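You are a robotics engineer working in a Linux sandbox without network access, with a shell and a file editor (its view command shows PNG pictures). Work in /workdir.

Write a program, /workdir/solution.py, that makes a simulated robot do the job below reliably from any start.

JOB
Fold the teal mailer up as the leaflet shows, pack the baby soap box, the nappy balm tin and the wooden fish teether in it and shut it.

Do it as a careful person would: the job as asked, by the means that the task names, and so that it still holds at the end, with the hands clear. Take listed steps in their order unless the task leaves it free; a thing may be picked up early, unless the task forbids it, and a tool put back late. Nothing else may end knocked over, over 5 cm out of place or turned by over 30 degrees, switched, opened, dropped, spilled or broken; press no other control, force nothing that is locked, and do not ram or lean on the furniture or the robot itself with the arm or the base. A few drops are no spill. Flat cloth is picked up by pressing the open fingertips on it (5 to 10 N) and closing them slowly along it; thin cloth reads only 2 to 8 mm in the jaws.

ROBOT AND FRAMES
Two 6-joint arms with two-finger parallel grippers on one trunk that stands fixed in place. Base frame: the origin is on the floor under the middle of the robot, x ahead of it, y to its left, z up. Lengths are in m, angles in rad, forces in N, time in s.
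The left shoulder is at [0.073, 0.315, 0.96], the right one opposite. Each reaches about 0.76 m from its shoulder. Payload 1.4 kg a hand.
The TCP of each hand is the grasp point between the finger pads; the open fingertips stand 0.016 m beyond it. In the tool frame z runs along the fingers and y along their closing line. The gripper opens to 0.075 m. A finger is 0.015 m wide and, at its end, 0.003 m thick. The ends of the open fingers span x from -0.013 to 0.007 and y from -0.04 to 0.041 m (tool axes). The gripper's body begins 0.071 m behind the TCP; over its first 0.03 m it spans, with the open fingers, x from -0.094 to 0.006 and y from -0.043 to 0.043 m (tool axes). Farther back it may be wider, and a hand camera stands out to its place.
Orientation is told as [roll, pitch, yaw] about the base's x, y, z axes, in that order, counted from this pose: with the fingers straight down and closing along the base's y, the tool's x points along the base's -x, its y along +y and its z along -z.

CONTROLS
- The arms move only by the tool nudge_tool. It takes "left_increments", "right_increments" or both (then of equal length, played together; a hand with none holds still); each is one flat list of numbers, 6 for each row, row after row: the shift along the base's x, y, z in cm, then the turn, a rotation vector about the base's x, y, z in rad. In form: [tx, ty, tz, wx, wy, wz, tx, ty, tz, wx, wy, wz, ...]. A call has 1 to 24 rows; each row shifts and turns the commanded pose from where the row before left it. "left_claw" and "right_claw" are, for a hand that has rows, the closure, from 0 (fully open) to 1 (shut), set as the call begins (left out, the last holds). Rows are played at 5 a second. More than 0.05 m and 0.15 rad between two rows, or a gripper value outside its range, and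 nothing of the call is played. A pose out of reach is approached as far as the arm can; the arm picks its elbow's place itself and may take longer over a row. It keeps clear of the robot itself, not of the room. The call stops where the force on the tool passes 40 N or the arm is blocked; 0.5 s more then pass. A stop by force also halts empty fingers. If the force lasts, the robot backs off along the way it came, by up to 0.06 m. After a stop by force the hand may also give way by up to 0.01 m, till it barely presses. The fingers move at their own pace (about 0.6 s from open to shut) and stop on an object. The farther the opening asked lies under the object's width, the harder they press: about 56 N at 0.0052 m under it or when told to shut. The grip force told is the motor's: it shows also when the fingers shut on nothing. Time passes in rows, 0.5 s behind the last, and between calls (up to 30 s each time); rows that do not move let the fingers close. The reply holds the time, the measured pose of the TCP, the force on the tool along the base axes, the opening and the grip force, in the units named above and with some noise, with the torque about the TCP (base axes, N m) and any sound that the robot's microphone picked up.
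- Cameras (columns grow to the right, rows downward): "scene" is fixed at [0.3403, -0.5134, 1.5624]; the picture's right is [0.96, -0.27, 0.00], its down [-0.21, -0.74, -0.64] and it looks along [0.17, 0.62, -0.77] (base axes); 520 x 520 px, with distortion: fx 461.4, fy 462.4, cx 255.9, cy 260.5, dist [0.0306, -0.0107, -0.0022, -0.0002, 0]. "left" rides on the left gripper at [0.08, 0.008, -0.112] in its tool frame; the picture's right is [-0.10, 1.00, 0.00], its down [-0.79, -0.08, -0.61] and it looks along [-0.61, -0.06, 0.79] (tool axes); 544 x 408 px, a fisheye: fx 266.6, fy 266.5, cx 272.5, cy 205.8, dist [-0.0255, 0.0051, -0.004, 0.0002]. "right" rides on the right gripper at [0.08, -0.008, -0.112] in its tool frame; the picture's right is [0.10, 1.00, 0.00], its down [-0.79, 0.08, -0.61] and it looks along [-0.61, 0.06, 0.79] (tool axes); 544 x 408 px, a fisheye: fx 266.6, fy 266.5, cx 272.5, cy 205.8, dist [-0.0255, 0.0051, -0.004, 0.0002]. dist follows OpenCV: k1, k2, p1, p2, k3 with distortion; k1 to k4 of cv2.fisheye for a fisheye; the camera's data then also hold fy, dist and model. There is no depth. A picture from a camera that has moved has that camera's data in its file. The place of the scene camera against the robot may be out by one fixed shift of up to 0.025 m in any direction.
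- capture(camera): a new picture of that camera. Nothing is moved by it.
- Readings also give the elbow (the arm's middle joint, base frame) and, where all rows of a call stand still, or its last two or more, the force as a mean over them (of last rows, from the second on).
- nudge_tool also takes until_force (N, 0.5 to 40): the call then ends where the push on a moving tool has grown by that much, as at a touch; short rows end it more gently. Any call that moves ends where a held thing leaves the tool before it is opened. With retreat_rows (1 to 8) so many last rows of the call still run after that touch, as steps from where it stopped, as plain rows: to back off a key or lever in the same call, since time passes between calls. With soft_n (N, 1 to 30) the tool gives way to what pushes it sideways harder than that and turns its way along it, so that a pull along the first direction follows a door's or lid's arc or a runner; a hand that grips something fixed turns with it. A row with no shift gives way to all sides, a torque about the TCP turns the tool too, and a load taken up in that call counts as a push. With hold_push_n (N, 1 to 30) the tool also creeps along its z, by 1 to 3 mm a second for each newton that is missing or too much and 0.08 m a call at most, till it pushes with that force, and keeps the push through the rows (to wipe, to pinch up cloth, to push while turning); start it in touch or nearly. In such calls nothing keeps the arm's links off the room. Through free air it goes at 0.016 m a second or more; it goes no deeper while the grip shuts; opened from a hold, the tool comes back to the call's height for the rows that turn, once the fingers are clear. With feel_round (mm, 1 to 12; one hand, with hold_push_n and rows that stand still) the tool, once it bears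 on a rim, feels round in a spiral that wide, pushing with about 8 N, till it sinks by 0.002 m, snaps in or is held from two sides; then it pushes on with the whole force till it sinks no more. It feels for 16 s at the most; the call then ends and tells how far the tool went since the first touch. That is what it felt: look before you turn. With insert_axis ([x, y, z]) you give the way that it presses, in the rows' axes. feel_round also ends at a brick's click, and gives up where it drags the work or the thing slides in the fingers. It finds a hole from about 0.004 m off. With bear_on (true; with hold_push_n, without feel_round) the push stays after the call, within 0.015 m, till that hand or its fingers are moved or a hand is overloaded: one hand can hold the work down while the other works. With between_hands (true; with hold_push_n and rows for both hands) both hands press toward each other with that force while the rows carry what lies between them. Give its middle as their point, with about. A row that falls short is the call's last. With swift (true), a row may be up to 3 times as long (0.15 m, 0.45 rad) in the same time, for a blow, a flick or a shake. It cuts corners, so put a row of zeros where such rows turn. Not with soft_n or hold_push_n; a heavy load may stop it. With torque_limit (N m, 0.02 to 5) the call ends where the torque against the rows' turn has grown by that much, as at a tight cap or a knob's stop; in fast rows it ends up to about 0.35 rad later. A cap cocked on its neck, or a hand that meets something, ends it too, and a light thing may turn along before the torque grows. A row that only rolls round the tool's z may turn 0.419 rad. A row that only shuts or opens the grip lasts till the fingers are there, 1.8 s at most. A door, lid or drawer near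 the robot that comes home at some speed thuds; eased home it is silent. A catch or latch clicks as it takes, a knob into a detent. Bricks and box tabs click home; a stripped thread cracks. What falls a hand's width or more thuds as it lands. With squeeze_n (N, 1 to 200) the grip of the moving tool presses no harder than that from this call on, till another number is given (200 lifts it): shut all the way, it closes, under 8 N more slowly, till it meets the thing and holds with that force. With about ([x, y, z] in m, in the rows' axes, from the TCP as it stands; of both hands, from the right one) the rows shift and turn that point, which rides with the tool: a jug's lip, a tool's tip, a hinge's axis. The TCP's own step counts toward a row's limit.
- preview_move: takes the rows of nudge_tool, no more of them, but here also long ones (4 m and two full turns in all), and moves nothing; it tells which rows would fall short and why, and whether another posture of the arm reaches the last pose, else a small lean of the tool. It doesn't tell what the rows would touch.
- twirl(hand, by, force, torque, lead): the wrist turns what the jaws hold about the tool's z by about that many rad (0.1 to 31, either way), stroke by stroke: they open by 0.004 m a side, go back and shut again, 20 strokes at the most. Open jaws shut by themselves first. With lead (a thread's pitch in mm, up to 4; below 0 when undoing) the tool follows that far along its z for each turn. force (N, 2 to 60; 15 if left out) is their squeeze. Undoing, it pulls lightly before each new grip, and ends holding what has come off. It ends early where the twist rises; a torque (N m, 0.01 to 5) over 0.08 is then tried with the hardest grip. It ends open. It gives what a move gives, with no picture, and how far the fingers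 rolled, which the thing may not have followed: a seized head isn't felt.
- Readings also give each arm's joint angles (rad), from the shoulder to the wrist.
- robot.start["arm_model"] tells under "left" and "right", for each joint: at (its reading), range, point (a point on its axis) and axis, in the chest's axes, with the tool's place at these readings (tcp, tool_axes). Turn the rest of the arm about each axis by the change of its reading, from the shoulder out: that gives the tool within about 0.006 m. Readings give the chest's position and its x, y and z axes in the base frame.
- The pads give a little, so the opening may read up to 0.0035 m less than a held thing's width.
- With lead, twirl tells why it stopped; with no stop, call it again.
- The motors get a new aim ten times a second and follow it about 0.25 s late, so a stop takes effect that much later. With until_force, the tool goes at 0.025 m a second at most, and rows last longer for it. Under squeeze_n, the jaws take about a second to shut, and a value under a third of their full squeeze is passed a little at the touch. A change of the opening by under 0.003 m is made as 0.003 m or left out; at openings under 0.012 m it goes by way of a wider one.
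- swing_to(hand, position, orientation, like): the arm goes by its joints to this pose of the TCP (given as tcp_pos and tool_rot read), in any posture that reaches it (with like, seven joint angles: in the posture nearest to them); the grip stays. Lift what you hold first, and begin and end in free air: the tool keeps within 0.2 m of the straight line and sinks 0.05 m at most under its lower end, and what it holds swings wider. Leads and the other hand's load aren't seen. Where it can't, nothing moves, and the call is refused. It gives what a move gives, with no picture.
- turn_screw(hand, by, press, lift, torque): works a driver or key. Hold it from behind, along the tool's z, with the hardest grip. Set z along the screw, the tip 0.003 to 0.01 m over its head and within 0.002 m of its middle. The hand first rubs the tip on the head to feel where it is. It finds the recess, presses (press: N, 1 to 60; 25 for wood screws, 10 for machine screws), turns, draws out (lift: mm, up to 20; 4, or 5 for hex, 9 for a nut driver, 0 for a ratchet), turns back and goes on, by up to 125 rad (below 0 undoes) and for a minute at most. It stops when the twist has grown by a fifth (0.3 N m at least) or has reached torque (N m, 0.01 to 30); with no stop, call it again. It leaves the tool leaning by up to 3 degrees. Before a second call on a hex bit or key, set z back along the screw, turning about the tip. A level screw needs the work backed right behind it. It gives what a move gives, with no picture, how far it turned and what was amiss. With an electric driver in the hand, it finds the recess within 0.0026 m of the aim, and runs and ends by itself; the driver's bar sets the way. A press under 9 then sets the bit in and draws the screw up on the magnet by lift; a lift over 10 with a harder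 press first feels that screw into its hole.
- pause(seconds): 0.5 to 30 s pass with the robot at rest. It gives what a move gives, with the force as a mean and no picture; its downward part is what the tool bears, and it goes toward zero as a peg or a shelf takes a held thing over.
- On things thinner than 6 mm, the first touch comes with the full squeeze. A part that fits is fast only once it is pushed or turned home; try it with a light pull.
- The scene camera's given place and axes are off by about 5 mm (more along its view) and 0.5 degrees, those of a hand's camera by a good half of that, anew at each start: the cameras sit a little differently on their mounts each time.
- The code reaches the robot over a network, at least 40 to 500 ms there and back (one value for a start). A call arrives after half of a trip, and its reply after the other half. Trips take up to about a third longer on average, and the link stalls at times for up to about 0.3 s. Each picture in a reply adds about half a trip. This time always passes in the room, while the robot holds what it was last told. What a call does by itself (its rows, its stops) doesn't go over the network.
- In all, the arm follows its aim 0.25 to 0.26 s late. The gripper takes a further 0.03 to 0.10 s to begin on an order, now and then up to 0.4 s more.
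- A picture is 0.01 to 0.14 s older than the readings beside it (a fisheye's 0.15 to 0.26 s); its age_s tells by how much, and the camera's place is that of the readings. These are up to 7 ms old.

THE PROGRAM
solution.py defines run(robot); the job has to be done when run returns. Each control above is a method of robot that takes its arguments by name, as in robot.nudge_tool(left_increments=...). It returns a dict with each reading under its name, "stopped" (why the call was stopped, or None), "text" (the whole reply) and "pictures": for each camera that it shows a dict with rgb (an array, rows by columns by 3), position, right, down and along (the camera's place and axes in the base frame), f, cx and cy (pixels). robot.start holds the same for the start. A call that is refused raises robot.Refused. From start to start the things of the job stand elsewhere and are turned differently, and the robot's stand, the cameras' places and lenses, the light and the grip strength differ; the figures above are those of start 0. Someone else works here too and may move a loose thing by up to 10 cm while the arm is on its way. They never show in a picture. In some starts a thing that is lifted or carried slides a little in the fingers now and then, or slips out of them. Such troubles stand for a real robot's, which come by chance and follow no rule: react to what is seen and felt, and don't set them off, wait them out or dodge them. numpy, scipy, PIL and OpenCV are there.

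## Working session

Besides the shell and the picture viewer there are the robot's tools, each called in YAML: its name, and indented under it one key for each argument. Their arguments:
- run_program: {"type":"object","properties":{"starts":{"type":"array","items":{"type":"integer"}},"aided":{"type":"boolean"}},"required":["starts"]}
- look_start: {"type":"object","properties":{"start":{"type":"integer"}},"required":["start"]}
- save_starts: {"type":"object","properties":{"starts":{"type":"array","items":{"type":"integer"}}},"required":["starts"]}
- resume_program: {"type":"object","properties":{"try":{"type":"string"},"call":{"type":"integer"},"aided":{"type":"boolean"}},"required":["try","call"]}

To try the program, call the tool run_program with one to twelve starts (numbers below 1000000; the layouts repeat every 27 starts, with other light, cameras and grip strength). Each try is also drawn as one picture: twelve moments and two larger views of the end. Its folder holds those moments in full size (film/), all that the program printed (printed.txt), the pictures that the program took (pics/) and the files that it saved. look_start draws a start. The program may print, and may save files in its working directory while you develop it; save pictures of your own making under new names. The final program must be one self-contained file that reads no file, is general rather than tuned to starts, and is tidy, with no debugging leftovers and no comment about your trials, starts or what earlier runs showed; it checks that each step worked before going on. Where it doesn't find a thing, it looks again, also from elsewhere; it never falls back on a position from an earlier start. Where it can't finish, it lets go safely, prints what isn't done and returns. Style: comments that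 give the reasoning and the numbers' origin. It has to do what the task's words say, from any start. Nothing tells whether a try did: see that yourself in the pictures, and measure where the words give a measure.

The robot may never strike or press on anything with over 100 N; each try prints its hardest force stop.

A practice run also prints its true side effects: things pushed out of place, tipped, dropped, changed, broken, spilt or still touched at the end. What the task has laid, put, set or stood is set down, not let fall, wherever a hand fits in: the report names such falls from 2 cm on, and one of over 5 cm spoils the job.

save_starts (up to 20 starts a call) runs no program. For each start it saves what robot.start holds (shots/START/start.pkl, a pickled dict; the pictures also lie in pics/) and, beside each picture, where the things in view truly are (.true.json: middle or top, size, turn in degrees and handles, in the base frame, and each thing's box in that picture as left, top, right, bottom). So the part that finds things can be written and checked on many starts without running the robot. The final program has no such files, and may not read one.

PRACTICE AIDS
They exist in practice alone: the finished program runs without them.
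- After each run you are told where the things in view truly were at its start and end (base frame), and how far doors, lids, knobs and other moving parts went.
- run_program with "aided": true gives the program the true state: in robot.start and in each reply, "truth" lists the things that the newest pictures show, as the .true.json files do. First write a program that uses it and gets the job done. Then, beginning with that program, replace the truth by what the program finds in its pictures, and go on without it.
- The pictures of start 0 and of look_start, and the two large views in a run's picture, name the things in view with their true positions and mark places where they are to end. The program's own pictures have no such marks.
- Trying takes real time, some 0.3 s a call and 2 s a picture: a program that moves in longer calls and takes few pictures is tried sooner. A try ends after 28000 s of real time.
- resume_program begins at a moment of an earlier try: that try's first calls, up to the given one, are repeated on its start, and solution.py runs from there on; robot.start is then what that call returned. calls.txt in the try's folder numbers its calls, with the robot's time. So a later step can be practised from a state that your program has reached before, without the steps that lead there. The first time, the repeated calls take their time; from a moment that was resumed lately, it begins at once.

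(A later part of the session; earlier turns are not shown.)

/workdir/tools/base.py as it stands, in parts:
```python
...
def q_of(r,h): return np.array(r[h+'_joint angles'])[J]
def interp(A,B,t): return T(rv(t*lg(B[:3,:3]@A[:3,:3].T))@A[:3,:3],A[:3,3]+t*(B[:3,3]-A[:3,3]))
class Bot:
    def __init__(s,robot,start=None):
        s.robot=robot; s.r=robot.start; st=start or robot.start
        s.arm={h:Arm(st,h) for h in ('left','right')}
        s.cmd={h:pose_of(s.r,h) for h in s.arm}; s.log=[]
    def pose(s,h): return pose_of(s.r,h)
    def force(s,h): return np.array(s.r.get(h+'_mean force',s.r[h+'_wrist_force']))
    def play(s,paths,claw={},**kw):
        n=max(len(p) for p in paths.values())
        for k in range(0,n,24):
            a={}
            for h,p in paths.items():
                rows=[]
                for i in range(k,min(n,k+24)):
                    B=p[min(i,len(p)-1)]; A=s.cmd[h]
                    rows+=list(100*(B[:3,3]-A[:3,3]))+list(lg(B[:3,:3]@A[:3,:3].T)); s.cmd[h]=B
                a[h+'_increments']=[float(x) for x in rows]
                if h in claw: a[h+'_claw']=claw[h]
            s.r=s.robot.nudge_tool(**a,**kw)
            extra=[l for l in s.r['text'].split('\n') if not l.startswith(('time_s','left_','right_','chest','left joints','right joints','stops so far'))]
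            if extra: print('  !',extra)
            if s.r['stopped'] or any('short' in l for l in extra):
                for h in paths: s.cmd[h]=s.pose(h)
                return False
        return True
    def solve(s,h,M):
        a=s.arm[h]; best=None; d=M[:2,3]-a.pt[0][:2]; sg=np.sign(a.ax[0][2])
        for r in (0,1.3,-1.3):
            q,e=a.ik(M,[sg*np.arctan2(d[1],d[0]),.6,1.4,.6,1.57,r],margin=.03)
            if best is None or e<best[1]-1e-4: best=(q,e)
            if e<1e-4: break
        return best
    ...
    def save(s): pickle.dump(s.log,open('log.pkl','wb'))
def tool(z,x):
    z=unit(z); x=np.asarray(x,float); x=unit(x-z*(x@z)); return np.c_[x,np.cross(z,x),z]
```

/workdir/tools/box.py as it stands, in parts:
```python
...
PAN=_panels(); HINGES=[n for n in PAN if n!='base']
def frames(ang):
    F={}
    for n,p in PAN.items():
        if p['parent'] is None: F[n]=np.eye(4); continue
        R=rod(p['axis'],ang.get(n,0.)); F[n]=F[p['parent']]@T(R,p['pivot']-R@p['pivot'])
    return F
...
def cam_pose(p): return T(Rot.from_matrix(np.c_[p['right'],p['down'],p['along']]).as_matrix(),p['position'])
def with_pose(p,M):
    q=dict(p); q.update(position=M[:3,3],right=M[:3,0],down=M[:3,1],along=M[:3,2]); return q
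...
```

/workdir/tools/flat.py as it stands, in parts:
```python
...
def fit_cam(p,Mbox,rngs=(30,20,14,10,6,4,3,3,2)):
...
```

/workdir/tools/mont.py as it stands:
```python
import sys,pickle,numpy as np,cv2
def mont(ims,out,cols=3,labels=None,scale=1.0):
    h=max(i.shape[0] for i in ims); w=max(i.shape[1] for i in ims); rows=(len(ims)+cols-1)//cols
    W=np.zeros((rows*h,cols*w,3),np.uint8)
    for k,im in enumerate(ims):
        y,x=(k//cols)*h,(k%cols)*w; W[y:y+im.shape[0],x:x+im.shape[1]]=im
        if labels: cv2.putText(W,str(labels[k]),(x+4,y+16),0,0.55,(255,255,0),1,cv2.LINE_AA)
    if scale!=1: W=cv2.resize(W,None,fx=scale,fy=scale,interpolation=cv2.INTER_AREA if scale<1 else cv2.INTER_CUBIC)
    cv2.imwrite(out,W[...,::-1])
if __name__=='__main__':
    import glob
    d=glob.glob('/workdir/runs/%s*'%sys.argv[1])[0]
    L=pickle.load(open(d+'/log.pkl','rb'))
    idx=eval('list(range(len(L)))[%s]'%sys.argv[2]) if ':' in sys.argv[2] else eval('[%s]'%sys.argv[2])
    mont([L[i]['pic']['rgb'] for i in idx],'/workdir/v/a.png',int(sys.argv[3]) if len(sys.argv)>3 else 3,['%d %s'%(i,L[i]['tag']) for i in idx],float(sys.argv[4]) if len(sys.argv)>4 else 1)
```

```bash
cd /workdir && cat > tools/dev.py <<'E'
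from flat import *
from scipy.optimize import least_squares
def grav(arm,q):
    M,pts,axs,fr=arm.fk(q,True)
    com=[(1,(pts[1]+pts[2])/2,1.4),(2,(pts[2]+pts[3])/2,1.0),(3,pts[4],.45),(4,pts[5],.4),(5,app(M,[-.044,0,-.085]),.6)]
    return np.array([sum(axs[i]@np.cross(c-pts[i],[0,0,-9.8*m]) for k,c,m in com if k>=i) for i in range(6)])
def dq_of(arm,x,q): return x[6:12]+x[12:18]*grav(arm,q)+x[18:24]*(q-arm.at)
def calib9():
    if os.path.exists('/workdir/v/cal9.pkl'): return pickle.load(open('/workdir/v/cal9.pkl','rb'))
    D=pickle.load(open('/workdir/v/c4.pkl','rb')); st=pickle.load(open('/workdir/shots/9/start.pkl','rb')); out={}
    for h,rows in D.items():
        arm=Arm(st,h)
        def res(x):
            o=[]
            for q,g,d,C,X,_,_n in rows:
                A=arm.fk(q+dq_of(arm,x,q))@X@T(rv(x[3:6]),x[:3])@inv(X); B=C@inv(X)
                o.append(np.r_[1000*(A-B)[:3,3],150*lg(A[:3,:3]@B[:3,:3].T)])
            return np.r_[np.ravel(o),x[:3]/.003,x[3:6]/.006,x[6:12]/.05,x[12:]/.02]
        out[h]=least_squares(res,np.zeros(24),loss='cauchy').x
    pickle.dump(out,open('/workdir/v/cal9.pkl','wb')); return out
SH={'front wall':'F','back wall':'B','lid':'lid','tuck flap':'tuck'}
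for a,b in (('right','R'),('left','L')):
    for k,v in (('front ear','eF'),('back ear','eB'),('outer wall','o'),('wall top','t'),('inner wall','i'),('lid wing','w')): SH[a+' '+k]=v+b
def true_state(tr):
    ang={}; piv={}; Mb=None
    for t in tr or []:
        n=t['name'][12:]
        if t['name']=='teal mailer': Mb=T(rz(np.radians(t['yaw'])),t['centre']); tilt=t['tilt']
        if n in SH: ang[SH[n]]=t['now']; piv[SH[n]]=np.array(t['pivot'])
    if Mb is not None and tilt<2:
        F=frames({k:np.radians(v) for k,v in ang.items()}); A=[[0,0,0]];B=[Mb[:3,3]]
        for k in ('F','B','oL','oR'):
            if k in piv: A.append(PAN[k]['pivot']); B.append(piv[k])
        if len(A)>3:
            A=np.array(A,float)[:,:2];B=np.array(B)[:,:2]; a=(A-A.mean(0))@[1,1j]; c=(B-B.mean(0))@[1,1j]
            R=rz(np.angle((c*a.conj()).sum())); Mb=T(R,np.r_[B.mean(0)-R[:2,:2]@A.mean(0),.7415])
    return Mb,ang
TIP=np.array([0,0,.0165])
class Dev(Bot):
    def __init__(s,robot,start=9):
        st=pickle.load(open('/workdir/shots/%d/start.pkl'%start,'rb')); super().__init__(robot,st)
        s.cal=calib9(); s.ang={}; s.upd()
        if s.r['time_s']>0:
            pass
    def upd(s,r=None):
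        Mb,ang=true_state((r or s.r).get('truth')); s.ang.update(ang); s.seen=ang
        if Mb is not None: s.Mnow=Mb
        if not hasattr(s,'Mb'): s.Mb=getattr(s,'Mnow',None)
    def sync(s): s.upd(); s.Mb=s.Mnow
    def true(s,h,M=None):
        a=s.arm[h]; M=s.pose(h) if M is None else M; q,_=a.ik(M,q_of(s.r,h)); return a.fk(q+dq_of(a,s.cal[h],q))
    def read(s,h,Mt):
        a=s.arm[h]; qt,e=s.solve(h,Mt); q=qt
        for _ in range(3): q=qt-dq_of(a,s.cal[h],q)
        return a.fk(q)@inv(a.fk(qt))@Mt
    def P(s,h,p,R):
        R=s.Mb[:3,:3]@R; t=app(s.Mb,np.array(p)/1000.); t[2]=.74+p[2]/1000
        return s.read(h,T(R,t-R@TIP))
    def tip(s,h):
        t=app(s.true(h),TIP); p=app(inv(s.Mnow),t); p[2]=t[2]-.74; return np.round(p*1000,1)
    def to(s,h,ps,R,step=.01,claw=None,**kw):
        ps=ps if isinstance(ps,list) else [ps]
        r=s.go(h,[s.P(h,p,R) for p in ps],step=step,claw=claw,**kw); s.upd(); return r
    def hop(s,h,p,R,claw=None):
        r=s.fly(h,s.P(h,p,R),claw); s.upd(); return r
    def say(s,tag,h,keys):
        s.upd(); d=inv(s.Mb)@s.Mnow
        print(tag,s.tip(h),'F',np.round(s.Mb[:3,:3].T@s.force(h)).astype(int),' '.join('%s=%s'%(k,round(s.seen[k]) if k in s.seen else '?') for k in keys.split()),'box',np.round(1000*d[:2,3]).astype(int),round(np.degrees(np.arctan2(d[1,0],d[0,0]))))
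    def snap(s,c,tag=''):
        p=super().snap(c,tag); s.r['truth']=s.log[-1]['truth']; s.upd(); return p
def lean(az,tilt,xdir):
    """tool z leans by tilt (deg) towards the azimuth az (deg, box frame); xdir: azimuth of tool x"""
    a,t,x=np.radians([az,tilt,xdir]); return rv(np.array([np.sin(a),-np.cos(a),0])*t)@tool([0,0,-1],[np.cos(x),np.sin(x),0])
E
python3 -c "
import sys; sys.path.insert(0,'tools')
from dev import *
print(calib9()); print(lean(180,30,-90))"
cat > solution.py <<'E'
import sys; sys.path.insert(0,'/workdir/tools')
from dev import *
def run(robot):
    b=Dev(robot)
    RL=lean(0,20,-90); RR=lean(180,25,-90)
    b.hop('right',(235,0,60),RR,claw=1)
    b.hop('left',(-20,0,50),RL,claw=1); b.to('left',[(-20,0,10),(-20,0,-10)],RL,step=.006)
    b.snap('scene'); b.snap('right'); b.say('hold','left','')
    K='oR tR iR'
    b.to('right',[(235,0,8),(235,0,-1)],RR,step=.006); b.say('down','right',K)
    for p in [(228,0,-1),(224,0,-1),(220,0,0),(219,0,3),(218,0,6),(217,0,9),(215,0,12),(212,0,15),(208,0,17),(200,0,17),(190,0,17),(180,0,17),(165,0,17),(150,0,17),(135,0,20)]:
        b.to('right',p,RR,step=.004); b.say(str(p),'right',K)
    b.snap('right'); b.snap('scene')
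    b.to('right',[(200,0,17),(245,0,20)],RR); b.say('off','right',K)
    b.r=robot.pause(seconds=5); b.say('later','right',K)
    b.save()
E
```

```text
{'right': array([-0.0002,  0.0022, -0.0013,  0.0001, -0.001 , -0.0011,  0.0016,  0.0135, -0.0507,  0.044 ,  0.0242, -0.0526, -0.    ,  0.0025,  0.0019,  0.011 , -0.0023, -0.    , -0.0151, -0.0204,  0.0072,
        0.005 ,  0.0039, -0.0017]), 'left': array([-0.0012,  0.0003,  0.0009, -0.0019, -0.0014,  0.    ,  0.    ,  0.0112, -0.0681,  0.0435,  0.0224, -0.0588,  0.    ,  0.0022,  0.0061,  0.0026, -0.0011, -0.    , -0.0161, -0.0116,  0.0089,
       -0.0015,  0.0008, -0.0022])}
[[ 0.    -0.866 -0.5  ]
 [-1.    -0.     0.   ]
 [-0.     0.5   -0.866]]
```

run_program:
  starts: [9]
  aided: true

```text
start 9: the program ran to its end; ended at 40 s after 25 calls; force stops 0; side effects: gift mailer is still touched; picture: runs/008_start9/film.png
truly, at the start (base frame, m): teal mailer middle [0.333, 0.003, 0.741], turned -91.0 degrees; baby soap box middle [0.469, 0.451, 0.749], turned 64.0 degrees; teal mailer inside top [0.337, 0.003, 0.743], turned -91.0 degrees; nappy balm tin middle [0.491, 0.267, 0.749], turned -99.0 degrees; wooden fish teether middle [0.286, -0.413, 0.749], turned 152.0 degrees; teal mailer right outer wall middle [0.33, -0.13, 0.741], turned to -0.0 degrees (shut 90.0, open 0.0); teal mailer right wall top middle [0.329, -0.162, 0.741], turned to 0.0 degrees (shut 90.0, open 0.0); teal mailer right front ear middle [0.249, -0.119, 0.741], turned to -0.0 degrees (shut 90.0, open 0.0); teal mailer right back ear middle [0.412, -0.123, 0.741], turned to 0.0 degrees (shut 90.0, open 0.0); teal mailer right inner wall middle [0.329, -0.194, 0.741], turned to 0.0 degrees (shut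 90.0, open 0.0); teal mailer front wall middle [0.25, 0.005, 0.741], turned to 0.0 degrees (shut 90.0, open 0.0); teal mailer back wall middle [0.416, 0.001, 0.741], turned to -0.0 degrees (shut 90.0, open 0.0); teal mailer left wall top middle [0.337, 0.167, 0.741], turned to 0.0 degrees (shut 90.0, open 0.0); teal mailer left outer wall middle [0.336, 0.135, 0.741], turned to -0.0 degrees (shut 90.0, open 0.0); teal mailer left front ear middle [0.254, 0.128, 0.741], turned to -0.0 degrees (shut 90.0, open 0.0); teal mailer left inner wall middle [0.338, 0.199, 0.741], turned to 0.0 degrees (shut 90.0, open 0.0)
truly, at the end (base frame, m): teal mailer middle [0.333, 0.002, 0.741], turned -91.0 degrees; baby soap box middle [0.469, 0.451, 0.749], turned 64.0 degrees; teal mailer inside top [0.337, 0.002, 0.743], turned -91.0 degrees; nappy balm tin middle [0.491, 0.267, 0.749], turned -99.0 degrees; wooden fish teether middle [0.286, -0.413, 0.749], turned 152.0 degrees; teal mailer right inner wall middle [0.328, -0.195, 0.742], turned to -0.0 degrees (shut 90.0, open 0.0); teal mailer back wall middle [0.416, 0.0, 0.741], turned to 0.0 degrees (shut 90.0, open 0.0); teal mailer front wall middle [0.25, 0.004, 0.742], turned to 0.0 degrees (shut 90.0, open 0.0); teal mailer right wall top middle [0.329, -0.163, 0.742], turned to -0.0 degrees (shut 90.0, open 0.0); teal mailer left outer wall middle [0.336, 0.134, 0.741], turned to 0.0 degrees (shut 90.0, open 0.0); teal mailer right outer wall middle [0.33, -0.131, 0.742], turned to 0.0 degrees (shut 90.0, open 0.0); teal mailer left back ear middle [0.417, 0.123, 0.742], turned to 0.0 degrees (shut 90.0, open 0.0); teal mailer left front ear middle [0.254, 0.127, 0.742], turned to 0.0 degrees (shut 90.0, open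 0.0); teal mailer left wall top middle [0.337, 0.166, 0.742], turned to -0.0 degrees (shut 90.0, open 0.0); teal mailer right back ear middle [0.412, -0.124, 0.742], turned to 0.0 degrees (shut 90.0, open 0.0); teal mailer right front ear middle [0.248, -0.12, 0.742], turned to 0.0 degrees (shut 90.0, open 0.0)
truly, parts that move: teal mailer right outer wall turns from 90 (shut) to 0 (open) degrees: -0 at the start, -0 to -0 on the way, 0 at the end; teal mailer right wall top turns from 90 (shut) to 0 (open) degrees: 0 at the start, 0 to 0 on the way, -0 at the end; teal mailer right front ear turns from 90 (shut) to 0 (open) degrees: -0 at the start, -0 to -0 on the way, 0 at the end; teal mailer right back ear turns from 90 (shut) to 0 (open) degrees: 0 at the start, 0 to 0 on the way, 0 at the end; teal mailer right inner wall turns from 90 (shut) to 0 (open) degrees: 0 at the start, 0 to 0 on the way, -0 at the end; teal mailer front wall turns from 90 (shut) to 0 (open) degrees: 0 at the start, 0 to 0 on the way, 0 at the end; teal mailer back wall turns from 90 (shut) to 0 (open) degrees: -0 at the start, -0 to -0 on the way, 0 at the end; teal mailer left wall top turns from 90 (shut) to 0 (open) degrees: 0 at the start, 0 to 0 on the way, -0 at the end
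hold [-21.1  -1.3  -0.3] F [-10   0  23]  box [0 0] 0
down [235.8  -1.1  -0.5] F [1 1 0] oR=0 tR=0 iR=0 box [0 0] 0
(228, 0, -1) [228.9  -0.9  -1.6] F [0 0 0] oR=0 tR=0 iR=0 box [0 0] 0
(224, 0, -1) [226.5  -0.5  -2.2] F [3 1 4] oR=0 tR=0 iR=0 box [0 0] 0
(220, 0, 0) [225.7  -0.6  -2.4] F [6 1 6] oR=0 tR=0 iR=0 box [0 0] 0
(219, 0, 3) [225.6  -0.7  -0.6] F [ 4  2 -2] oR=0 tR=0 iR=0 box [0 0] 0
(218, 0, 6) [220.4  -0.7   3.5] F [ 1  1 -2] oR=0 tR=0 iR=0 box [0 0] 0
(217, 0, 9) [219.4  -0.7   6. ] F [-1  0 -4] oR=0 tR=0 iR=0 box [0 0] 0
(215, 0, 12) [217.2  -1.    9. ] F [ 1  1 -1] oR=0 tR=0 iR=0 box [0 0] 0
(212, 0, 15) [213.7  -1.2  12.4] F [ 1  1 -2] oR=0 tR=0 iR=0 box [1 0] 0
(208, 0, 17) [209.5  -1.2  15. ] F [ 0  0 -1] oR=0 tR=0 iR=0 box [1 0] 0
(200, 0, 17) [201.4  -1.4  16. ] F [ 1  1 -2] oR=0 tR=0 iR=0 box [1 0] 0
(190, 0, 17) [190.5  -1.3  15.6] F [0 1 0] oR=0 tR=0 iR=0 box [1 0] 0
(180, 0, 17) [179.9  -1.4  16.2] F [1 1 0] oR=0 tR=0 iR=0 box [1 0] 0
(165, 0, 17) [163.8  -0.7  17.7] F [ 0 -2  0] oR=0 tR=0 iR=0 box [1 0] 0
(150, 0, 17) [148.2  -1.1  18.2] F [ 2 -1  2] oR=0 tR=0 iR=0 box [1 0] 0
(135, 0, 20) [133.2  -0.7  20.5] F [ 1 -1  1] oR=0 tR=0 iR=0 box [1 0] 0
off [245.1  -0.   19.4] F [-1 -2  1] oR=0 tR=0 iR=0 box [1 0] 0
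later [244.9   0.8  19.5] F [-1 -1  1] oR=0 tR=0 iR=0 box [1 0] 0
```

```bash
cd /workdir && cat >> tools/dev.py <<'E'
def _look(s,h,tag=''):
    """flat blank only: true tool pose from the hand's picture"""
    s.r.update(s.robot.pause(seconds=.5)); p=s.snap(h,tag); x=s.cal[h]; M=s.pose(h); X=inv(M)@cam_pose(p)@T(rv(x[3:6]),x[:3])
    C,r,ok,H,m,P=fit_cam(with_pose(p,s.true(h)@X),s.Mnow,(10,6,4,3,2)); Mt=C@inv(X)
    t=app(Mt,TIP); q=app(inv(s.Mnow),t); q[2]=t[2]-.74
    return np.round(q*1000,1)
Dev.look=_look
E
cat > solution.py <<'E'
import sys; sys.path.insert(0,'/workdir/tools')
from dev import *
def run(robot):
    b=Dev(robot)
    RL=lean(0,20,-90)
    b.hop('right',(235,0,60),lean(180,25,-90),claw=1)
    b.hop('left',(-20,0,50),RL,claw=1); b.to('left',[(-20,0,10),(-20,0,-8)],RL,step=.006)
    b.snap('scene'); K='oR tR iR'
    for tilt,op in ((10,0),(0,0),(20,0),(25,20),(45,20),(58,20)):
        RR=lean(180,tilt,-90); d=RR[:,1]*np.sign(RR[2,1])*op/2
        def at(p): return np.array(p,float)+d
        print('== tilt',tilt,'open',op)
        b.hop('right',at((236,0,30)),RR,claw=1-op/75)
        b.to('right',[at((236,0,8)),at((236,0,-6))],RR,step=.006); print(' table',b.tip('right')-d,b.look('right')-d)
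        for p in [(228,0,-5),(220,0,-4),(217,0,0),(217,0,3),(216,0,7),(214,0,11),(210,0,15)]:
            b.to('right',at(p),RR,step=.004); b.upd(); print('  ',np.round(b.tip('right')-d,1),np.round(b.Mb[:3,:3].T@b.force('right')),[round(b.ang[k]) for k in K.split()])
            if p[0]==220: print(' push',b.look('right')-d)
        b.to('right',[at((240,0,15)),at((240,0,30))],RR); b.sync()
        if b.ang['iR']>3 or b.ang['tR']>3: print('set',b.ang)
    b.save()
E
```

```text
(no output)
```

run_program:
  starts: [9]
  aided: true

```text
start 9: the program ran to its end; ended at 111 s after 88 calls; force stops 0; side effects: gift mailer is still touched; picture: runs/009_start9/film.png
truly, at the start (base frame, m): teal mailer middle [0.333, 0.003, 0.741], turned -91.0 degrees; baby soap box middle [0.469, 0.451, 0.749], turned 64.0 degrees; teal mailer inside top [0.337, 0.003, 0.743], turned -91.0 degrees; nappy balm tin middle [0.491, 0.267, 0.749], turned -99.0 degrees; wooden fish teether middle [0.286, -0.413, 0.749], turned 152.0 degrees; teal mailer right outer wall middle [0.33, -0.13, 0.741], turned to -0.0 degrees (shut 90.0, open 0.0); teal mailer right wall top middle [0.329, -0.162, 0.741], turned to 0.0 degrees (shut 90.0, open 0.0); teal mailer right front ear middle [0.249, -0.119, 0.741], turned to -0.0 degrees (shut 90.0, open 0.0); teal mailer right back ear middle [0.412, -0.123, 0.741], turned to 0.0 degrees (shut 90.0, open 0.0); teal mailer right inner wall middle [0.329, -0.194, 0.741], turned to 0.0 degrees (shut 90.0, open 0.0); teal mailer front wall middle [0.25, 0.005, 0.741], turned to 0.0 degrees (shut 90.0, open 0.0); teal mailer back wall middle [0.416, 0.001, 0.741], turned to -0.0 degrees (shut 90.0, open 0.0);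 teal mailer left wall top middle [0.337, 0.167, 0.741], turned to 0.0 degrees (shut 90.0, open 0.0); teal mailer left outer wall middle [0.336, 0.135, 0.741], turned to -0.0 degrees (shut 90.0, open 0.0); teal mailer left front ear middle [0.254, 0.128, 0.741], turned to -0.0 degrees (shut 90.0, open 0.0); teal mailer left inner wall middle [0.338, 0.199, 0.741], turned to 0.0 degrees (shut 90.0, open 0.0)
truly, at the end (base frame, m): teal mailer middle [0.333, 0.001, 0.741], turned -91.0 degrees; baby soap box middle [0.469, 0.451, 0.749], turned 64.0 degrees; teal mailer inside top [0.337, 0.001, 0.743], turned -91.0 degrees; nappy balm tin middle [0.491, 0.267, 0.749], turned -99.0 degrees; wooden fish teether middle [0.286, -0.413, 0.749], turned 152.0 degrees; teal mailer right inner wall middle [0.328, -0.196, 0.743], turned to 1.3 degrees (shut 90.0, open 0.0); teal mailer back wall middle [0.416, -0.001, 0.741], turned to 0.0 degrees (shut 90.0, open 0.0); teal mailer front wall middle [0.25, 0.003, 0.741], turned to 0.0 degrees (shut 90.0, open 0.0); teal mailer right wall top middle [0.329, -0.164, 0.742], turned to 1.2 degrees (shut 90.0, open 0.0); teal mailer left outer wall middle [0.336, 0.133, 0.742], turned to 0.0 degrees (shut 90.0, open 0.0); teal mailer right outer wall middle [0.329, -0.131, 0.741], turned to 0.0 degrees (shut 90.0, open 0.0); teal mailer left back ear middle [0.417, 0.123, 0.742], turned to 0.0 degrees (shut 90.0, open 0.0); teal mailer left front ear middle [0.254, 0.126, 0.742], turned to 0.0 degrees (shut 90.0, open 0.0); teal mailer left wall top middle [0.336, 0.166, 0.742], turned to -0.0 degrees (shut 90.0, open 0.0); teal mailer right front ear middle [0.248, -0.121, 0.742], turned to 0.0 degrees (shut 90.0, open 0.0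); teal mailer right back ear middle [0.411, -0.124, 0.742], turned to 0.0 degrees (shut 90.0, open 0.0)
truly, parts that move: teal mailer right outer wall turns from 90 (shut) to 0 (open) degrees: -0 at the start, -0 to 7.8 on the way, 0 at the end; teal mailer right wall top turns from 90 (shut) to 0 (open) degrees: 0 at the start, 0 to 5.5 on the way, 1.2 at the end; teal mailer right front ear turns from 90 (shut) to 0 (open) degrees: -0 at the start, -0 to -0 on the way, 0 at the end; teal mailer right back ear turns from 90 (shut) to 0 (open) degrees: 0 at the start, 0 to 0 on the way, 0 at the end; teal mailer right inner wall turns from 90 (shut) to 0 (open) degrees: 0 at the start, 0 to 5.2 on the way, 1.3 at the end; teal mailer front wall turns from 90 (shut) to 0 (open) degrees: 0 at the start, 0 to 0 on the way, 0 at the end; teal mailer back wall turns from 90 (shut) to 0 (open) degrees: -0 at the start, -0 to -0 on the way, 0 at the end; teal mailer left wall top turns from 90 (shut) to 0 (open) degrees: 0 at the start, 0 to 0 on the way, -0 at the end
 ] [ 6.  2. 13.] [0, 0, 0]
   [232.2   0.   -2.9] [ 7.  0. 12.] [0, 0, 0]
 push [233.4   0.    1. ]
   [224.9  -0.6  -1.5] [5. 1. 2.] [0, 0, 0]
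   [225.1  -0.6  -0.3] [ 3.  1. -1.] [0, 0, 0]
   [224.9  -0.7   3.6] [ 4.  0. -2.] [2, 1, 1]
   [224.4  -0.7   8.4] [ 4.  1. -2.] [2, 2, 2]
   [223.3  -0.6  11.5] [ 6.  1. -2.] [2, 3, 3]
== tilt 0 open 0
 table [234.9  -1.2  -3.2] [234.3  -1.6   1.1]
   [233.   -1.3  -2.6] [ 3. -1.  8.] [0, 1, 1]
   [229.9  -1.6  -2.5] [ 4. -1.  5.] [0, 1, 1]
 push [231.3  -1.7   0.9]
   [225.   -1.8  -1. ] [ 4. -0. -2.] [0, 1, 1]
   [225.1  -1.8   1.7] [ 4.  1. -2.] [1, 1, 1]
   [224.6  -1.8   6.3] [ 4.  1. -1.] [2, 2, 2]
   [223.7  -2.   10.4] [ 5.  1. -1.] [3, 4, 4]
   [222.8  -0.8  14. ] [ 6.  1. -1.] [3, 6, 5]
== tilt 20 open 0
 table [236.   -0.7  -2.9] [233.9  -0.7   1. ]
   [234.5  -1.   -2.8] [ 8.  1. 15.] [0, 1, 1]
   [233.8  -1.3  -3.3] [11.  1. 17.] [0, 1, 1]
 push [234.4  -1.    0.8]
   [225.5  -1.   -1.9] [3. 0. 2.] [0, 0, 1]
   [225.6  -0.8  -0.8] [ 3.  0. -2.] [0, 0, 1]
   [224.9  -1.    3.9] [3. 2. 0.] [2, 1, 1]
   [224.5  -0.9   6.7] [ 6.  0. -1.] [3, 2, 1]
   [223.8  -0.8   9.6] [ 6.  0. -2.] [3, 3, 3]
== tilt 25 open 20
 table [236.0631  -0.8     -2.7262] [235.6631  -0.9      1.3738]
   [234.9  -0.7  -2.5] [ 8.  1. 12.] [0, 1, 1]
   [233.2  -1.2  -3. ] [13.  3. 19.] [0, 1, 1]
 push [234.3631  -0.7      0.8738]
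   [233.2  -1.2  -2.8] [11.  1. 15.] [0, 1, 1]
   [223.9  -2.1   0.3] [ 3. -0.  0.] [0, 1, 1]
   [223.5  -2.3   4.4] [ 4. -1. -2.] [2, 1, 1]
   [223.   -2.3   8.7] [ 4.  1. -1.] [3, 2, 2]
   [221.8  -2.4  11.4] [ 6. -0. -2.] [3, 3, 3]
== tilt 45 open 20
 table [236.3711  -1.4     -2.1711] [234.5711  -1.2      0.9289]
   [230.1  -1.3  -2. ] [9. 2. 8.] [0, 1, 1]
   [223.2  -1.1  -1.9] [10.  1. 11.] [1, 1, 1]
 push [222.6711  -1.3     -0.6711]
   [219.1  -1.5  -1.3] [2. 1. 0.] [3, 1, 1]
   [218.4  -1.6   1.1] [ 1.  2. -1.] [4, 2, 1]
   [217.6  -1.2   5.9] [ 2.  2. -2.] [5, 2, 2]
   [216.   -0.7   9.6] [ 1. -1. -2.] [6, 3, 3]
   [212.8  -0.3  14. ] [ 4.  3. -2.] [8, 5, 4]
== tilt 58 open 20
 table [236.0992  -2.1     -2.0805] [233.3992  -1.       2.3195]
   [229.5  -1.7  -1.8] [4. 1. 1.] [0, 1, 1]
   [224.2  -2.   -2. ] [15.  1.  7.] [0, 1, 1]
 push [223.5992  -0.5      2.3195]
   [223.4  -2.2  -1.6] [16.  0.  7.] [0, 1, 1]
   [223.8  -2.1  -1.3] [11.  0.  3.] [0, 0, 1]
   [224.1  -1.7  -0.1] [ 8.  1. -2.] [0, 0, 1]
   [223.6  -1.5   1.8] [ 9. -0. -2.] [0, 1, 1]
   [222.9  -1.4   3.3] [11.  2. -1.] [0, 2, 2]
```

```bash
cd /workdir && cat >> tools/dev.py <<'E'
def _touch(s,h,p,R,deep=7):
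    """down on to the table at p; returns the table's z in the model's terms"""
    s.to(h,[(p[0],p[1],8),(p[0],p[1],-deep)],R,step=.006); return s.tip(h)[2]
Dev.touch=_touch
E
cat > solution.py <<'E'
import sys; sys.path.insert(0,'/workdir/tools')
from dev import *
def run(robot):
    b=Dev(robot)
    RL=lean(-20,25,-120); RR=lean(90,12,0)
    b.hop('right',(50,-122,60),RR,claw=1)
    b.hop('left',(-50,46,50),RL,claw=1); b.to('left',[(-50,46,10),(-50,46,-7)],RL,step=.006)
    b.snap('scene'); b.snap('right'); K='F eFR eFL'
    z0=b.touch('right',(50,-120),RR); print('table',z0,b.look('right'))
    def arc(a,r): a=np.radians(a); return (50,-54-r*np.cos(a),z0+.5+r*np.sin(a))
    b.to('right',[(50,-120,z0-.5),(50,-108,z0-.5)],RR,step=.003); b.say('edge','right',K)
    for a in (10,20,30,40,50):
        b.to('right',arc(a,54),RR,step=.004); b.say('arc%d'%a,'right',K)
    b.to('right',arc(45,75),RR); b.say('off','right',K)
    b.r=robot.pause(seconds=5); b.say('5s','right',K)
    b.r=robot.pause(seconds=20); b.say('25s','right',K)
    b.to('right',[(50,-125,5),(50,-125,z0+3),(50,-100,z0+3)],RR); b.say('under','right',K)
    for top,hold in ((60,0),(90,0),(90,20),(120,0),(150,0),(175,0),(175,20)):
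        a0=b.ang['F']
        ps=[arc(a,42) for a in np.arange(max(5,a0-25),top,10)]+[arc(top,42)]
        b.to('right',ps,RR); b.say('to %d'%top,'right',K)
        if hold: b.r=robot.pause(seconds=hold)
        b.to('right',ps[::-1][1:],RR,step=.02); b.say('   off','right',K)
        b.r=robot.pause(seconds=10); b.say('   10s','right',K)
    b.snap('right'); b.snap('left'); b.snap('scene')
    b.save()
E
```

```text
(no output)
```

run_program:
  starts: [9]
  aided: true

```text
start 9: the program ran to its end; ended at 217 s after 44 calls; force stops 0; side effects: gift mailer is still touched; picture: runs/010_start9/film.png
truly, at the start (base frame, m): teal mailer middle [0.333, 0.003, 0.741], turned -91.0 degrees; baby soap box middle [0.469, 0.451, 0.749], turned 64.0 degrees; teal mailer inside top [0.337, 0.003, 0.743], turned -91.0 degrees; nappy balm tin middle [0.491, 0.267, 0.749], turned -99.0 degrees; wooden fish teether middle [0.286, -0.413, 0.749], turned 152.0 degrees; teal mailer right outer wall middle [0.33, -0.13, 0.741], turned to -0.0 degrees (shut 90.0, open 0.0); teal mailer right wall top middle [0.329, -0.162, 0.741], turned to 0.0 degrees (shut 90.0, open 0.0); teal mailer right front ear middle [0.249, -0.119, 0.741], turned to -0.0 degrees (shut 90.0, open 0.0); teal mailer right back ear middle [0.412, -0.123, 0.741], turned to 0.0 degrees (shut 90.0, open 0.0); teal mailer right inner wall middle [0.329, -0.194, 0.741], turned to 0.0 degrees (shut 90.0, open 0.0); teal mailer front wall middle [0.25, 0.005, 0.741], turned to 0.0 degrees (shut 90.0, open 0.0); teal mailer back wall middle [0.416, 0.001, 0.741], turned to -0.0 degrees (shut 90.0, open 0.0); teal mailer left wall top middle [0.337, 0.167, 0.741], turned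 to 0.0 degrees (shut 90.0, open 0.0); teal mailer left outer wall middle [0.336, 0.135, 0.741], turned to -0.0 degrees (shut 90.0, open 0.0); teal mailer left front ear middle [0.254, 0.128, 0.741], turned to -0.0 degrees (shut 90.0, open 0.0); teal mailer left inner wall middle [0.338, 0.199, 0.741], turned to 0.0 degrees (shut 90.0, open 0.0)
truly, at the end (base frame, m): teal mailer middle [0.332, 0.001, 0.741], turned -91.0 degrees; baby soap box middle [0.469, 0.451, 0.749], turned 64.0 degrees; teal mailer inside top [0.336, 0.001, 0.743], turned -91.0 degrees; nappy balm tin middle [0.491, 0.267, 0.749], turned -99.0 degrees; wooden fish teether middle [0.286, -0.413, 0.749], turned 152.0 degrees; teal mailer back wall middle [0.415, -0.001, 0.741], turned to 0.0 degrees (shut 90.0, open 0.0); teal mailer left back ear middle [0.416, 0.123, 0.742], turned to 0.0 degrees (shut 90.0, open 0.0); teal mailer front wall middle [0.249, 0.002, 0.742], turned to -0.0 degrees (shut 90.0, open 0.0); teal mailer left outer wall middle [0.334, 0.133, 0.742], turned to 0.0 degrees (shut 90.0, open 0.0); teal mailer right front ear middle [0.248, -0.121, 0.742], turned to -0.0 degrees (shut 90.0, open 0.0); teal mailer left wall top middle [0.335, 0.166, 0.742], turned to -0.0 degrees (shut 90.0, open 0.0); teal mailer lid middle [0.496, -0.003, 0.742], turned to -0.0 degrees (shut 90.0, open 0.0); teal mailer left lid wing middle [0.499, 0.111, 0.741], turned to 0.0 degrees (shut 90.0, open 0.0); teal mailer right outer wall middle [0.329, -0.132, 0.742], turned to 0.0 degrees (shut 90.0, open 0.0); teal mailer left front ear middle [0.253, 0.126, 0.741], turned to 0.0 degrees (shut 90.0, open 0.0); teal mailer left inner wall middle [0.336, 0.197, 0.742], turned to -0.0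 degrees (shut 90.0, open 0.0)
truly, parts that move: teal mailer right outer wall turns from 90 (shut) to 0 (open) degrees: -0 at the start, -0 to -0 on the way, 0 at the end; teal mailer right wall top turns from 90 (shut) to 0 (open) degrees: 0 at the start, 0 to 0 on the way, -0 at the end; teal mailer right front ear turns from 90 (shut) to 0 (open) degrees: -0 at the start, -0 to -0 on the way, -0 at the end; teal mailer right back ear turns from 90 (shut) to 0 (open) degrees: 0 at the start, 0 to 0 on the way, 0 at the end; teal mailer right inner wall turns from 90 (shut) to 0 (open) degrees: 0 at the start, 0 to 0 on the way, 0 at the end; teal mailer front wall turns from 90 (shut) to 0 (open) degrees: 0 at the start, 0 to 0 on the way, -0 at the end; teal mailer back wall turns from 90 (shut) to 0 (open) degrees: -0 at the start, -0 to -0 on the way, 0 at the end; teal mailer left wall top turns from 90 (shut) to 0 (open) degrees: 0 at the start, 0 to 0 on the way, -0 at the end
an: row 13 (row 13: the arm would meet the robot's body; short by 0.007 m and 0.07 rad)"]
  ! ["right hand out of reach, approached as far as the arm can: row 8 (row 8: the arm would meet the robot's body; short by 0.006 m and 0.017 rad)"]
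table 44.2 [  57.6 -108.9   43.6]
edge [ 48.8 -97.9  44.8] F [ 2 -1  1] F=0 eFR=0 eFL=0 box [0 0] 0
arc10 [ 49.4 -98.2  53.9] F [ 0  0 -2] F=0 eFR=0 eFL=0 box [0 0] 0
arc20 [ 49.  -95.9  62.4] F [ 1 -1 -2] F=0 eFR=0 eFL=0 box [0 0] 0
arc30 [ 49.6 -91.6  70.3] F [ 0  0 -1] F=0 eFR=0 eFL=0 box [0 0] 0
arc40 [ 50.1 -86.3  79. ] F [ 0 -1 -1] F=0 eFR=0 eFL=0 box [0 0] 0
arc50 [ 51.2 -79.6  86.3] F [ 0  0 -2] F=0 eFR=0 eFL=0 box [0 0] 0
off [ 49.5 -96.8  97.5] F [-2  1 -1] F=0 eFR=0 eFL=0 box [0 0] 0
5s [ 49.7 -96.9  97.5] F [-2  1  0] F=0 eFR=0 eFL=0 box [0 0] 0
25s [ 49.6 -96.8  97.7] F [-1  1 -1] F=0 eFR=0 eFL=0 box [1 0] 0
  ! ["right hand out of reach, approached as far as the arm can: row 7 (row 7: the arm would meet the robot's body; short by 0.005 m and 0.0 rad)"]
under [  50.2 -108.2   38.8] F [1 1 1] F=0 eFR=0 eFL=0 box [1 0] 0
to 60 [ 48.5 -75.1  79.7] F [ 0 -1 -1] F=0 eFR=0 eFL=0 box [1 0] 0
   off [ 48.5 -97.5  49.3] F [0 0 1] F=0 eFR=0 eFL=0 box [1 0] 0
   10s [ 48.8 -97.8  48.9] F [0 0 1] F=0 eFR=0 eFL=0 box [1 0] 0
to 90 [ 48.1 -55.2  87.2] F [ 2 -1  0] F=0 eFR=0 eFL=0 box [1 0] 0
   off [ 48.8 -96.3  49.4] F [1 0 1] F=0 eFR=0 eFL=0 box [1 0] 0
   10s [ 48.8 -96.9  48.7] F [1 0 1] F=0 eFR=0 eFL=0 box [1 0] 0
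to 90 [ 48.6 -54.8  86.3] F [ 2 -2  0] F=0 eFR=0 eFL=0 box [ 1 -1] 0
   off [ 48.5 -95.8  48.9] F [ 1 -1  1] F=0 eFR=0 eFL=0 box [ 1 -1] 0
   10s [ 48.1 -95.9  48.7] F [1 0 1] F=0 eFR=0 eFL=0 box [ 1 -1] 0
to 120 [ 49.4 -32.8  81.1] F [ 2 -1  1] F=0 eFR=0 eFL=0 box [ 1 -1] 0
   off [ 48.4 -96.1  48.4] F [0 0 2] F=0 eFR=0 eFL=0 box [ 1 -1] 0
   10s [ 48.5 -95.8  48. ] F [1 0 0] F=0 eFR=0 eFL=0 box [ 1 -1] 0
to 150 [ 48.7 -17.9  66.8] F [ 1 -1  1] F=0 eFR=0 eFL=0 box [ 1 -1] 0
   off [ 46.8 -96.6  48.2] F [0 0 1] F=0 eFR=0 eFL=0 box [ 1 -1] 0
   10s [ 47.  -96.7  48. ] F [0 0 1] F=0 eFR=0 eFL=0 box [ 2 -1] 0
to 175 [ 48.1 -12.4  49.3] F [ 0 -1  1] F=0 eFR=0 eFL=? box [ 2 -1] 0
   off [ 47.2 -96.3  48.9] F [1 0 1] F=0 eFR=0 eFL=0 box [ 2 -1] 0
   10s [ 47.5 -96.5  48.6] F [0 0 1] F=0 eFR=0 eFL=0 box [ 2 -1] 0
to 175 [ 49.6 -11.9  49.1] F [-1  0  1] F=0 eFR=0 eFL=? box [ 2 -1] 0
   off [ 46.4 -96.4  49.9] F [0 0 1] F=0 eFR=0 eFL=0 box [ 2 -1] 0
   10s [ 46.6 -96.7  49.6] F [0 0 1] F=0 eFR=0 eFL=0 box [ 2 -1] 0
```

```bash
cd /workdir && python3 tools/mont.py 010 0,1,2 3 && python3 -c "
import pickle
L=pickle.load(open('runs/010_start9/log.pkl','rb'))
for e in L[:3]: print({k:v for k,v in e['r'].items() if 'joint' in k or 'tcp' in k or 'elbow' in k})"
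```

```text
{'left_tcp_pos': [0.3784, 0.0522, 0.7586], 'left_joint angles': [0.473, 0.857, 0.0, 1.587, 0.62, 1.1, 0.002], 'left_elbow': [0.2551, 0.2, 1.1331], 'right_tcp_pos': [0.2191, -0.0394, 0.8346], 'right_joint angles': [1.115, 0.356, 0.0, 2.007, 0.693, 1.71, -0.122], 'right_elbow': [0.1091, -0.2001, 1.2081], "left joints allow a turn about the tool's z of": [2.094, -2.094]}
{'left_tcp_pos': [0.3784, 0.0522, 0.7586], 'left_joint angles': [0.473, 0.857, 0.0, 1.587, 0.62, 1.1, 0.002], 'left_elbow': [0.2551, 0.2, 1.1331], 'right_tcp_pos': [0.2191, -0.0394, 0.8346], 'right_joint angles': [1.115, 0.356, 0.0, 2.007, 0.693, 1.71, -0.122], 'right_elbow': [0.1091, -0.2001, 1.2081], "left joints allow a turn about the tool's z of": [2.094, -2.094]}
{'left_tcp_pos': [0.3784, 0.0521, 0.7588], 'left_joint angles': [0.473, 0.859, 0.0, 1.583, 0.625, 1.098, 0.002], 'left_elbow': [0.256, 0.2, 1.132], 'right_tcp_pos': [0.2113, -0.0418, 0.8004], 'right_joint angles': [1.159, 0.407, 0.0, 2.103, 0.536, 1.726, -0.215], 'right_elbow': [0.1101, -0.1861, 1.202], "right joints allow a turn about the tool's z of": [2.443, 0.0]}
```

View /workdir/v/a.png

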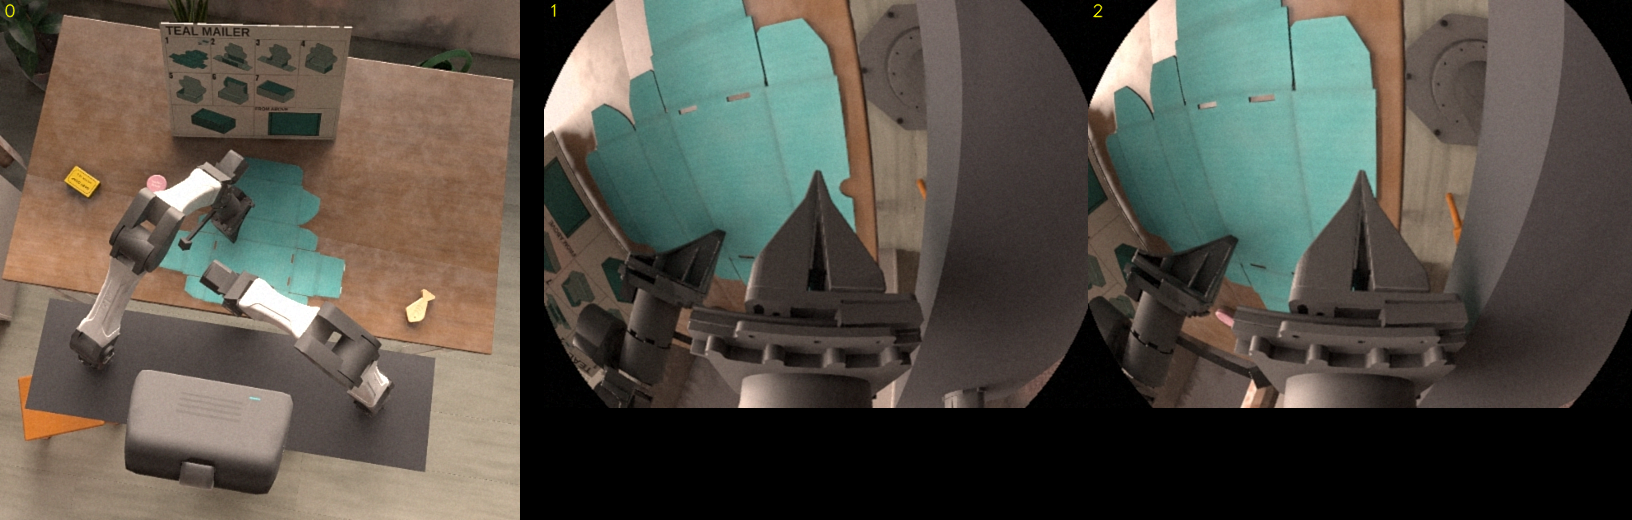

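```bash
cd /workdir && python3 - <<'E'
s=open('tools/base.py').read()
s=s.replace("""                for h in paths: s.cmd[h]=s.pose(h)
                return False""","""                for h in paths: s.cmd[h]=s.pose(h)
                if s.strict: raise Abort()
                return False""").replace("class Bot:\n","class Abort(Exception): pass\nclass Bot:\n    strict=True\n")
open('tools/base.py','w').write(s)
E
cat >> tools/dev.py <<'E'
def guarded(f):
    def run(robot):
        b=Dev(robot)
        try: f(b,robot)
        except Abort:
            import traceback; print('ABORT at line',[x.lineno for x in traceback.extract_tb(sys.exc_info()[2]) if 'solution' in x.filename])
            for c in ('scene','left','right'): b.snap(c,'abort')
        b.save()
        if hasattr(robot,'_n'): print('calls',robot._n)
    return run
E
cat > solution.py <<'E'
import sys; sys.path.insert(0,'/workdir/tools')
from dev import *
@guarded
def run(b,robot):
    RL=lean(-20,25,-120); RR=lean(90,8,0)
    b.hop('right',(200,-40,120),lean(0,0,-60),claw=1)
    R=lean(0,0,-90); b.hop('left',(0,50,40),R,claw=0); b.to('left',[(0,50,10),(0,50,-8)],R,step=.006); b.say('press','left','')
    b.to('left',(0,105,-8),R); b.say('drag','left',''); b.to('left',(0,105,40),R); b.sync()
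    b.hop('left',(-50,46,50),RL,claw=1); b.to('left',[(-50,46,10),(-50,46,-7)],RL,step=.006)
    b.hop('right',(50,-122,60),RR,claw=1)
    b.snap('scene'); b.snap('right'); K='F eFR eFL'
    z0=b.touch('right',(50,-120),RR); print('table',z0,b.look('right'))
    def arc(a,r): a=np.radians(a); return (50,-54-r*np.cos(a),z0+.5+r*np.sin(a))
    b.to('right',[(50,-120,z0-.5),(50,-108,z0-.5)],RR,step=.003); b.say('edge','right',K)
    for a in (10,20,30,40,50):
        b.to('right',arc(a,54),RR,step=.004); b.say('arc%d'%a,'right',K)
    b.to('right',arc(45,75),RR); b.say('off','right',K)
    b.r=robot.pause(seconds=5); b.say('5s','right',K)
    b.r=robot.pause(seconds=20); b.say('25s','right',K)
    b.to('right',[(50,-125,5),(50,-125,z0+3),(50,-100,z0+3)],RR); b.say('under','right',K)
    for top,hold in ((60,0),(90,0),(90,20),(120,0),(150,0),(175,0),(175,20)):
        a0=b.ang['F']
        ps=[arc(a,42) for a in np.arange(max(5,a0-25),top,10)]+[arc(top,42)]
        b.to('right',ps,RR); b.say('to %d'%top,'right','F')
        if hold: b.r=robot.pause(seconds=hold)
        b.to('right',ps[::-1][1:],RR,step=.02); b.upd(); print('   off',b.ang['F'],end='')
        b.r=robot.pause(seconds=10); b.upd(); print('   10s',b.ang['F'])
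    b.snap('right'); b.snap('left'); b.snap('scene')
E
```

```text
(no output)
```

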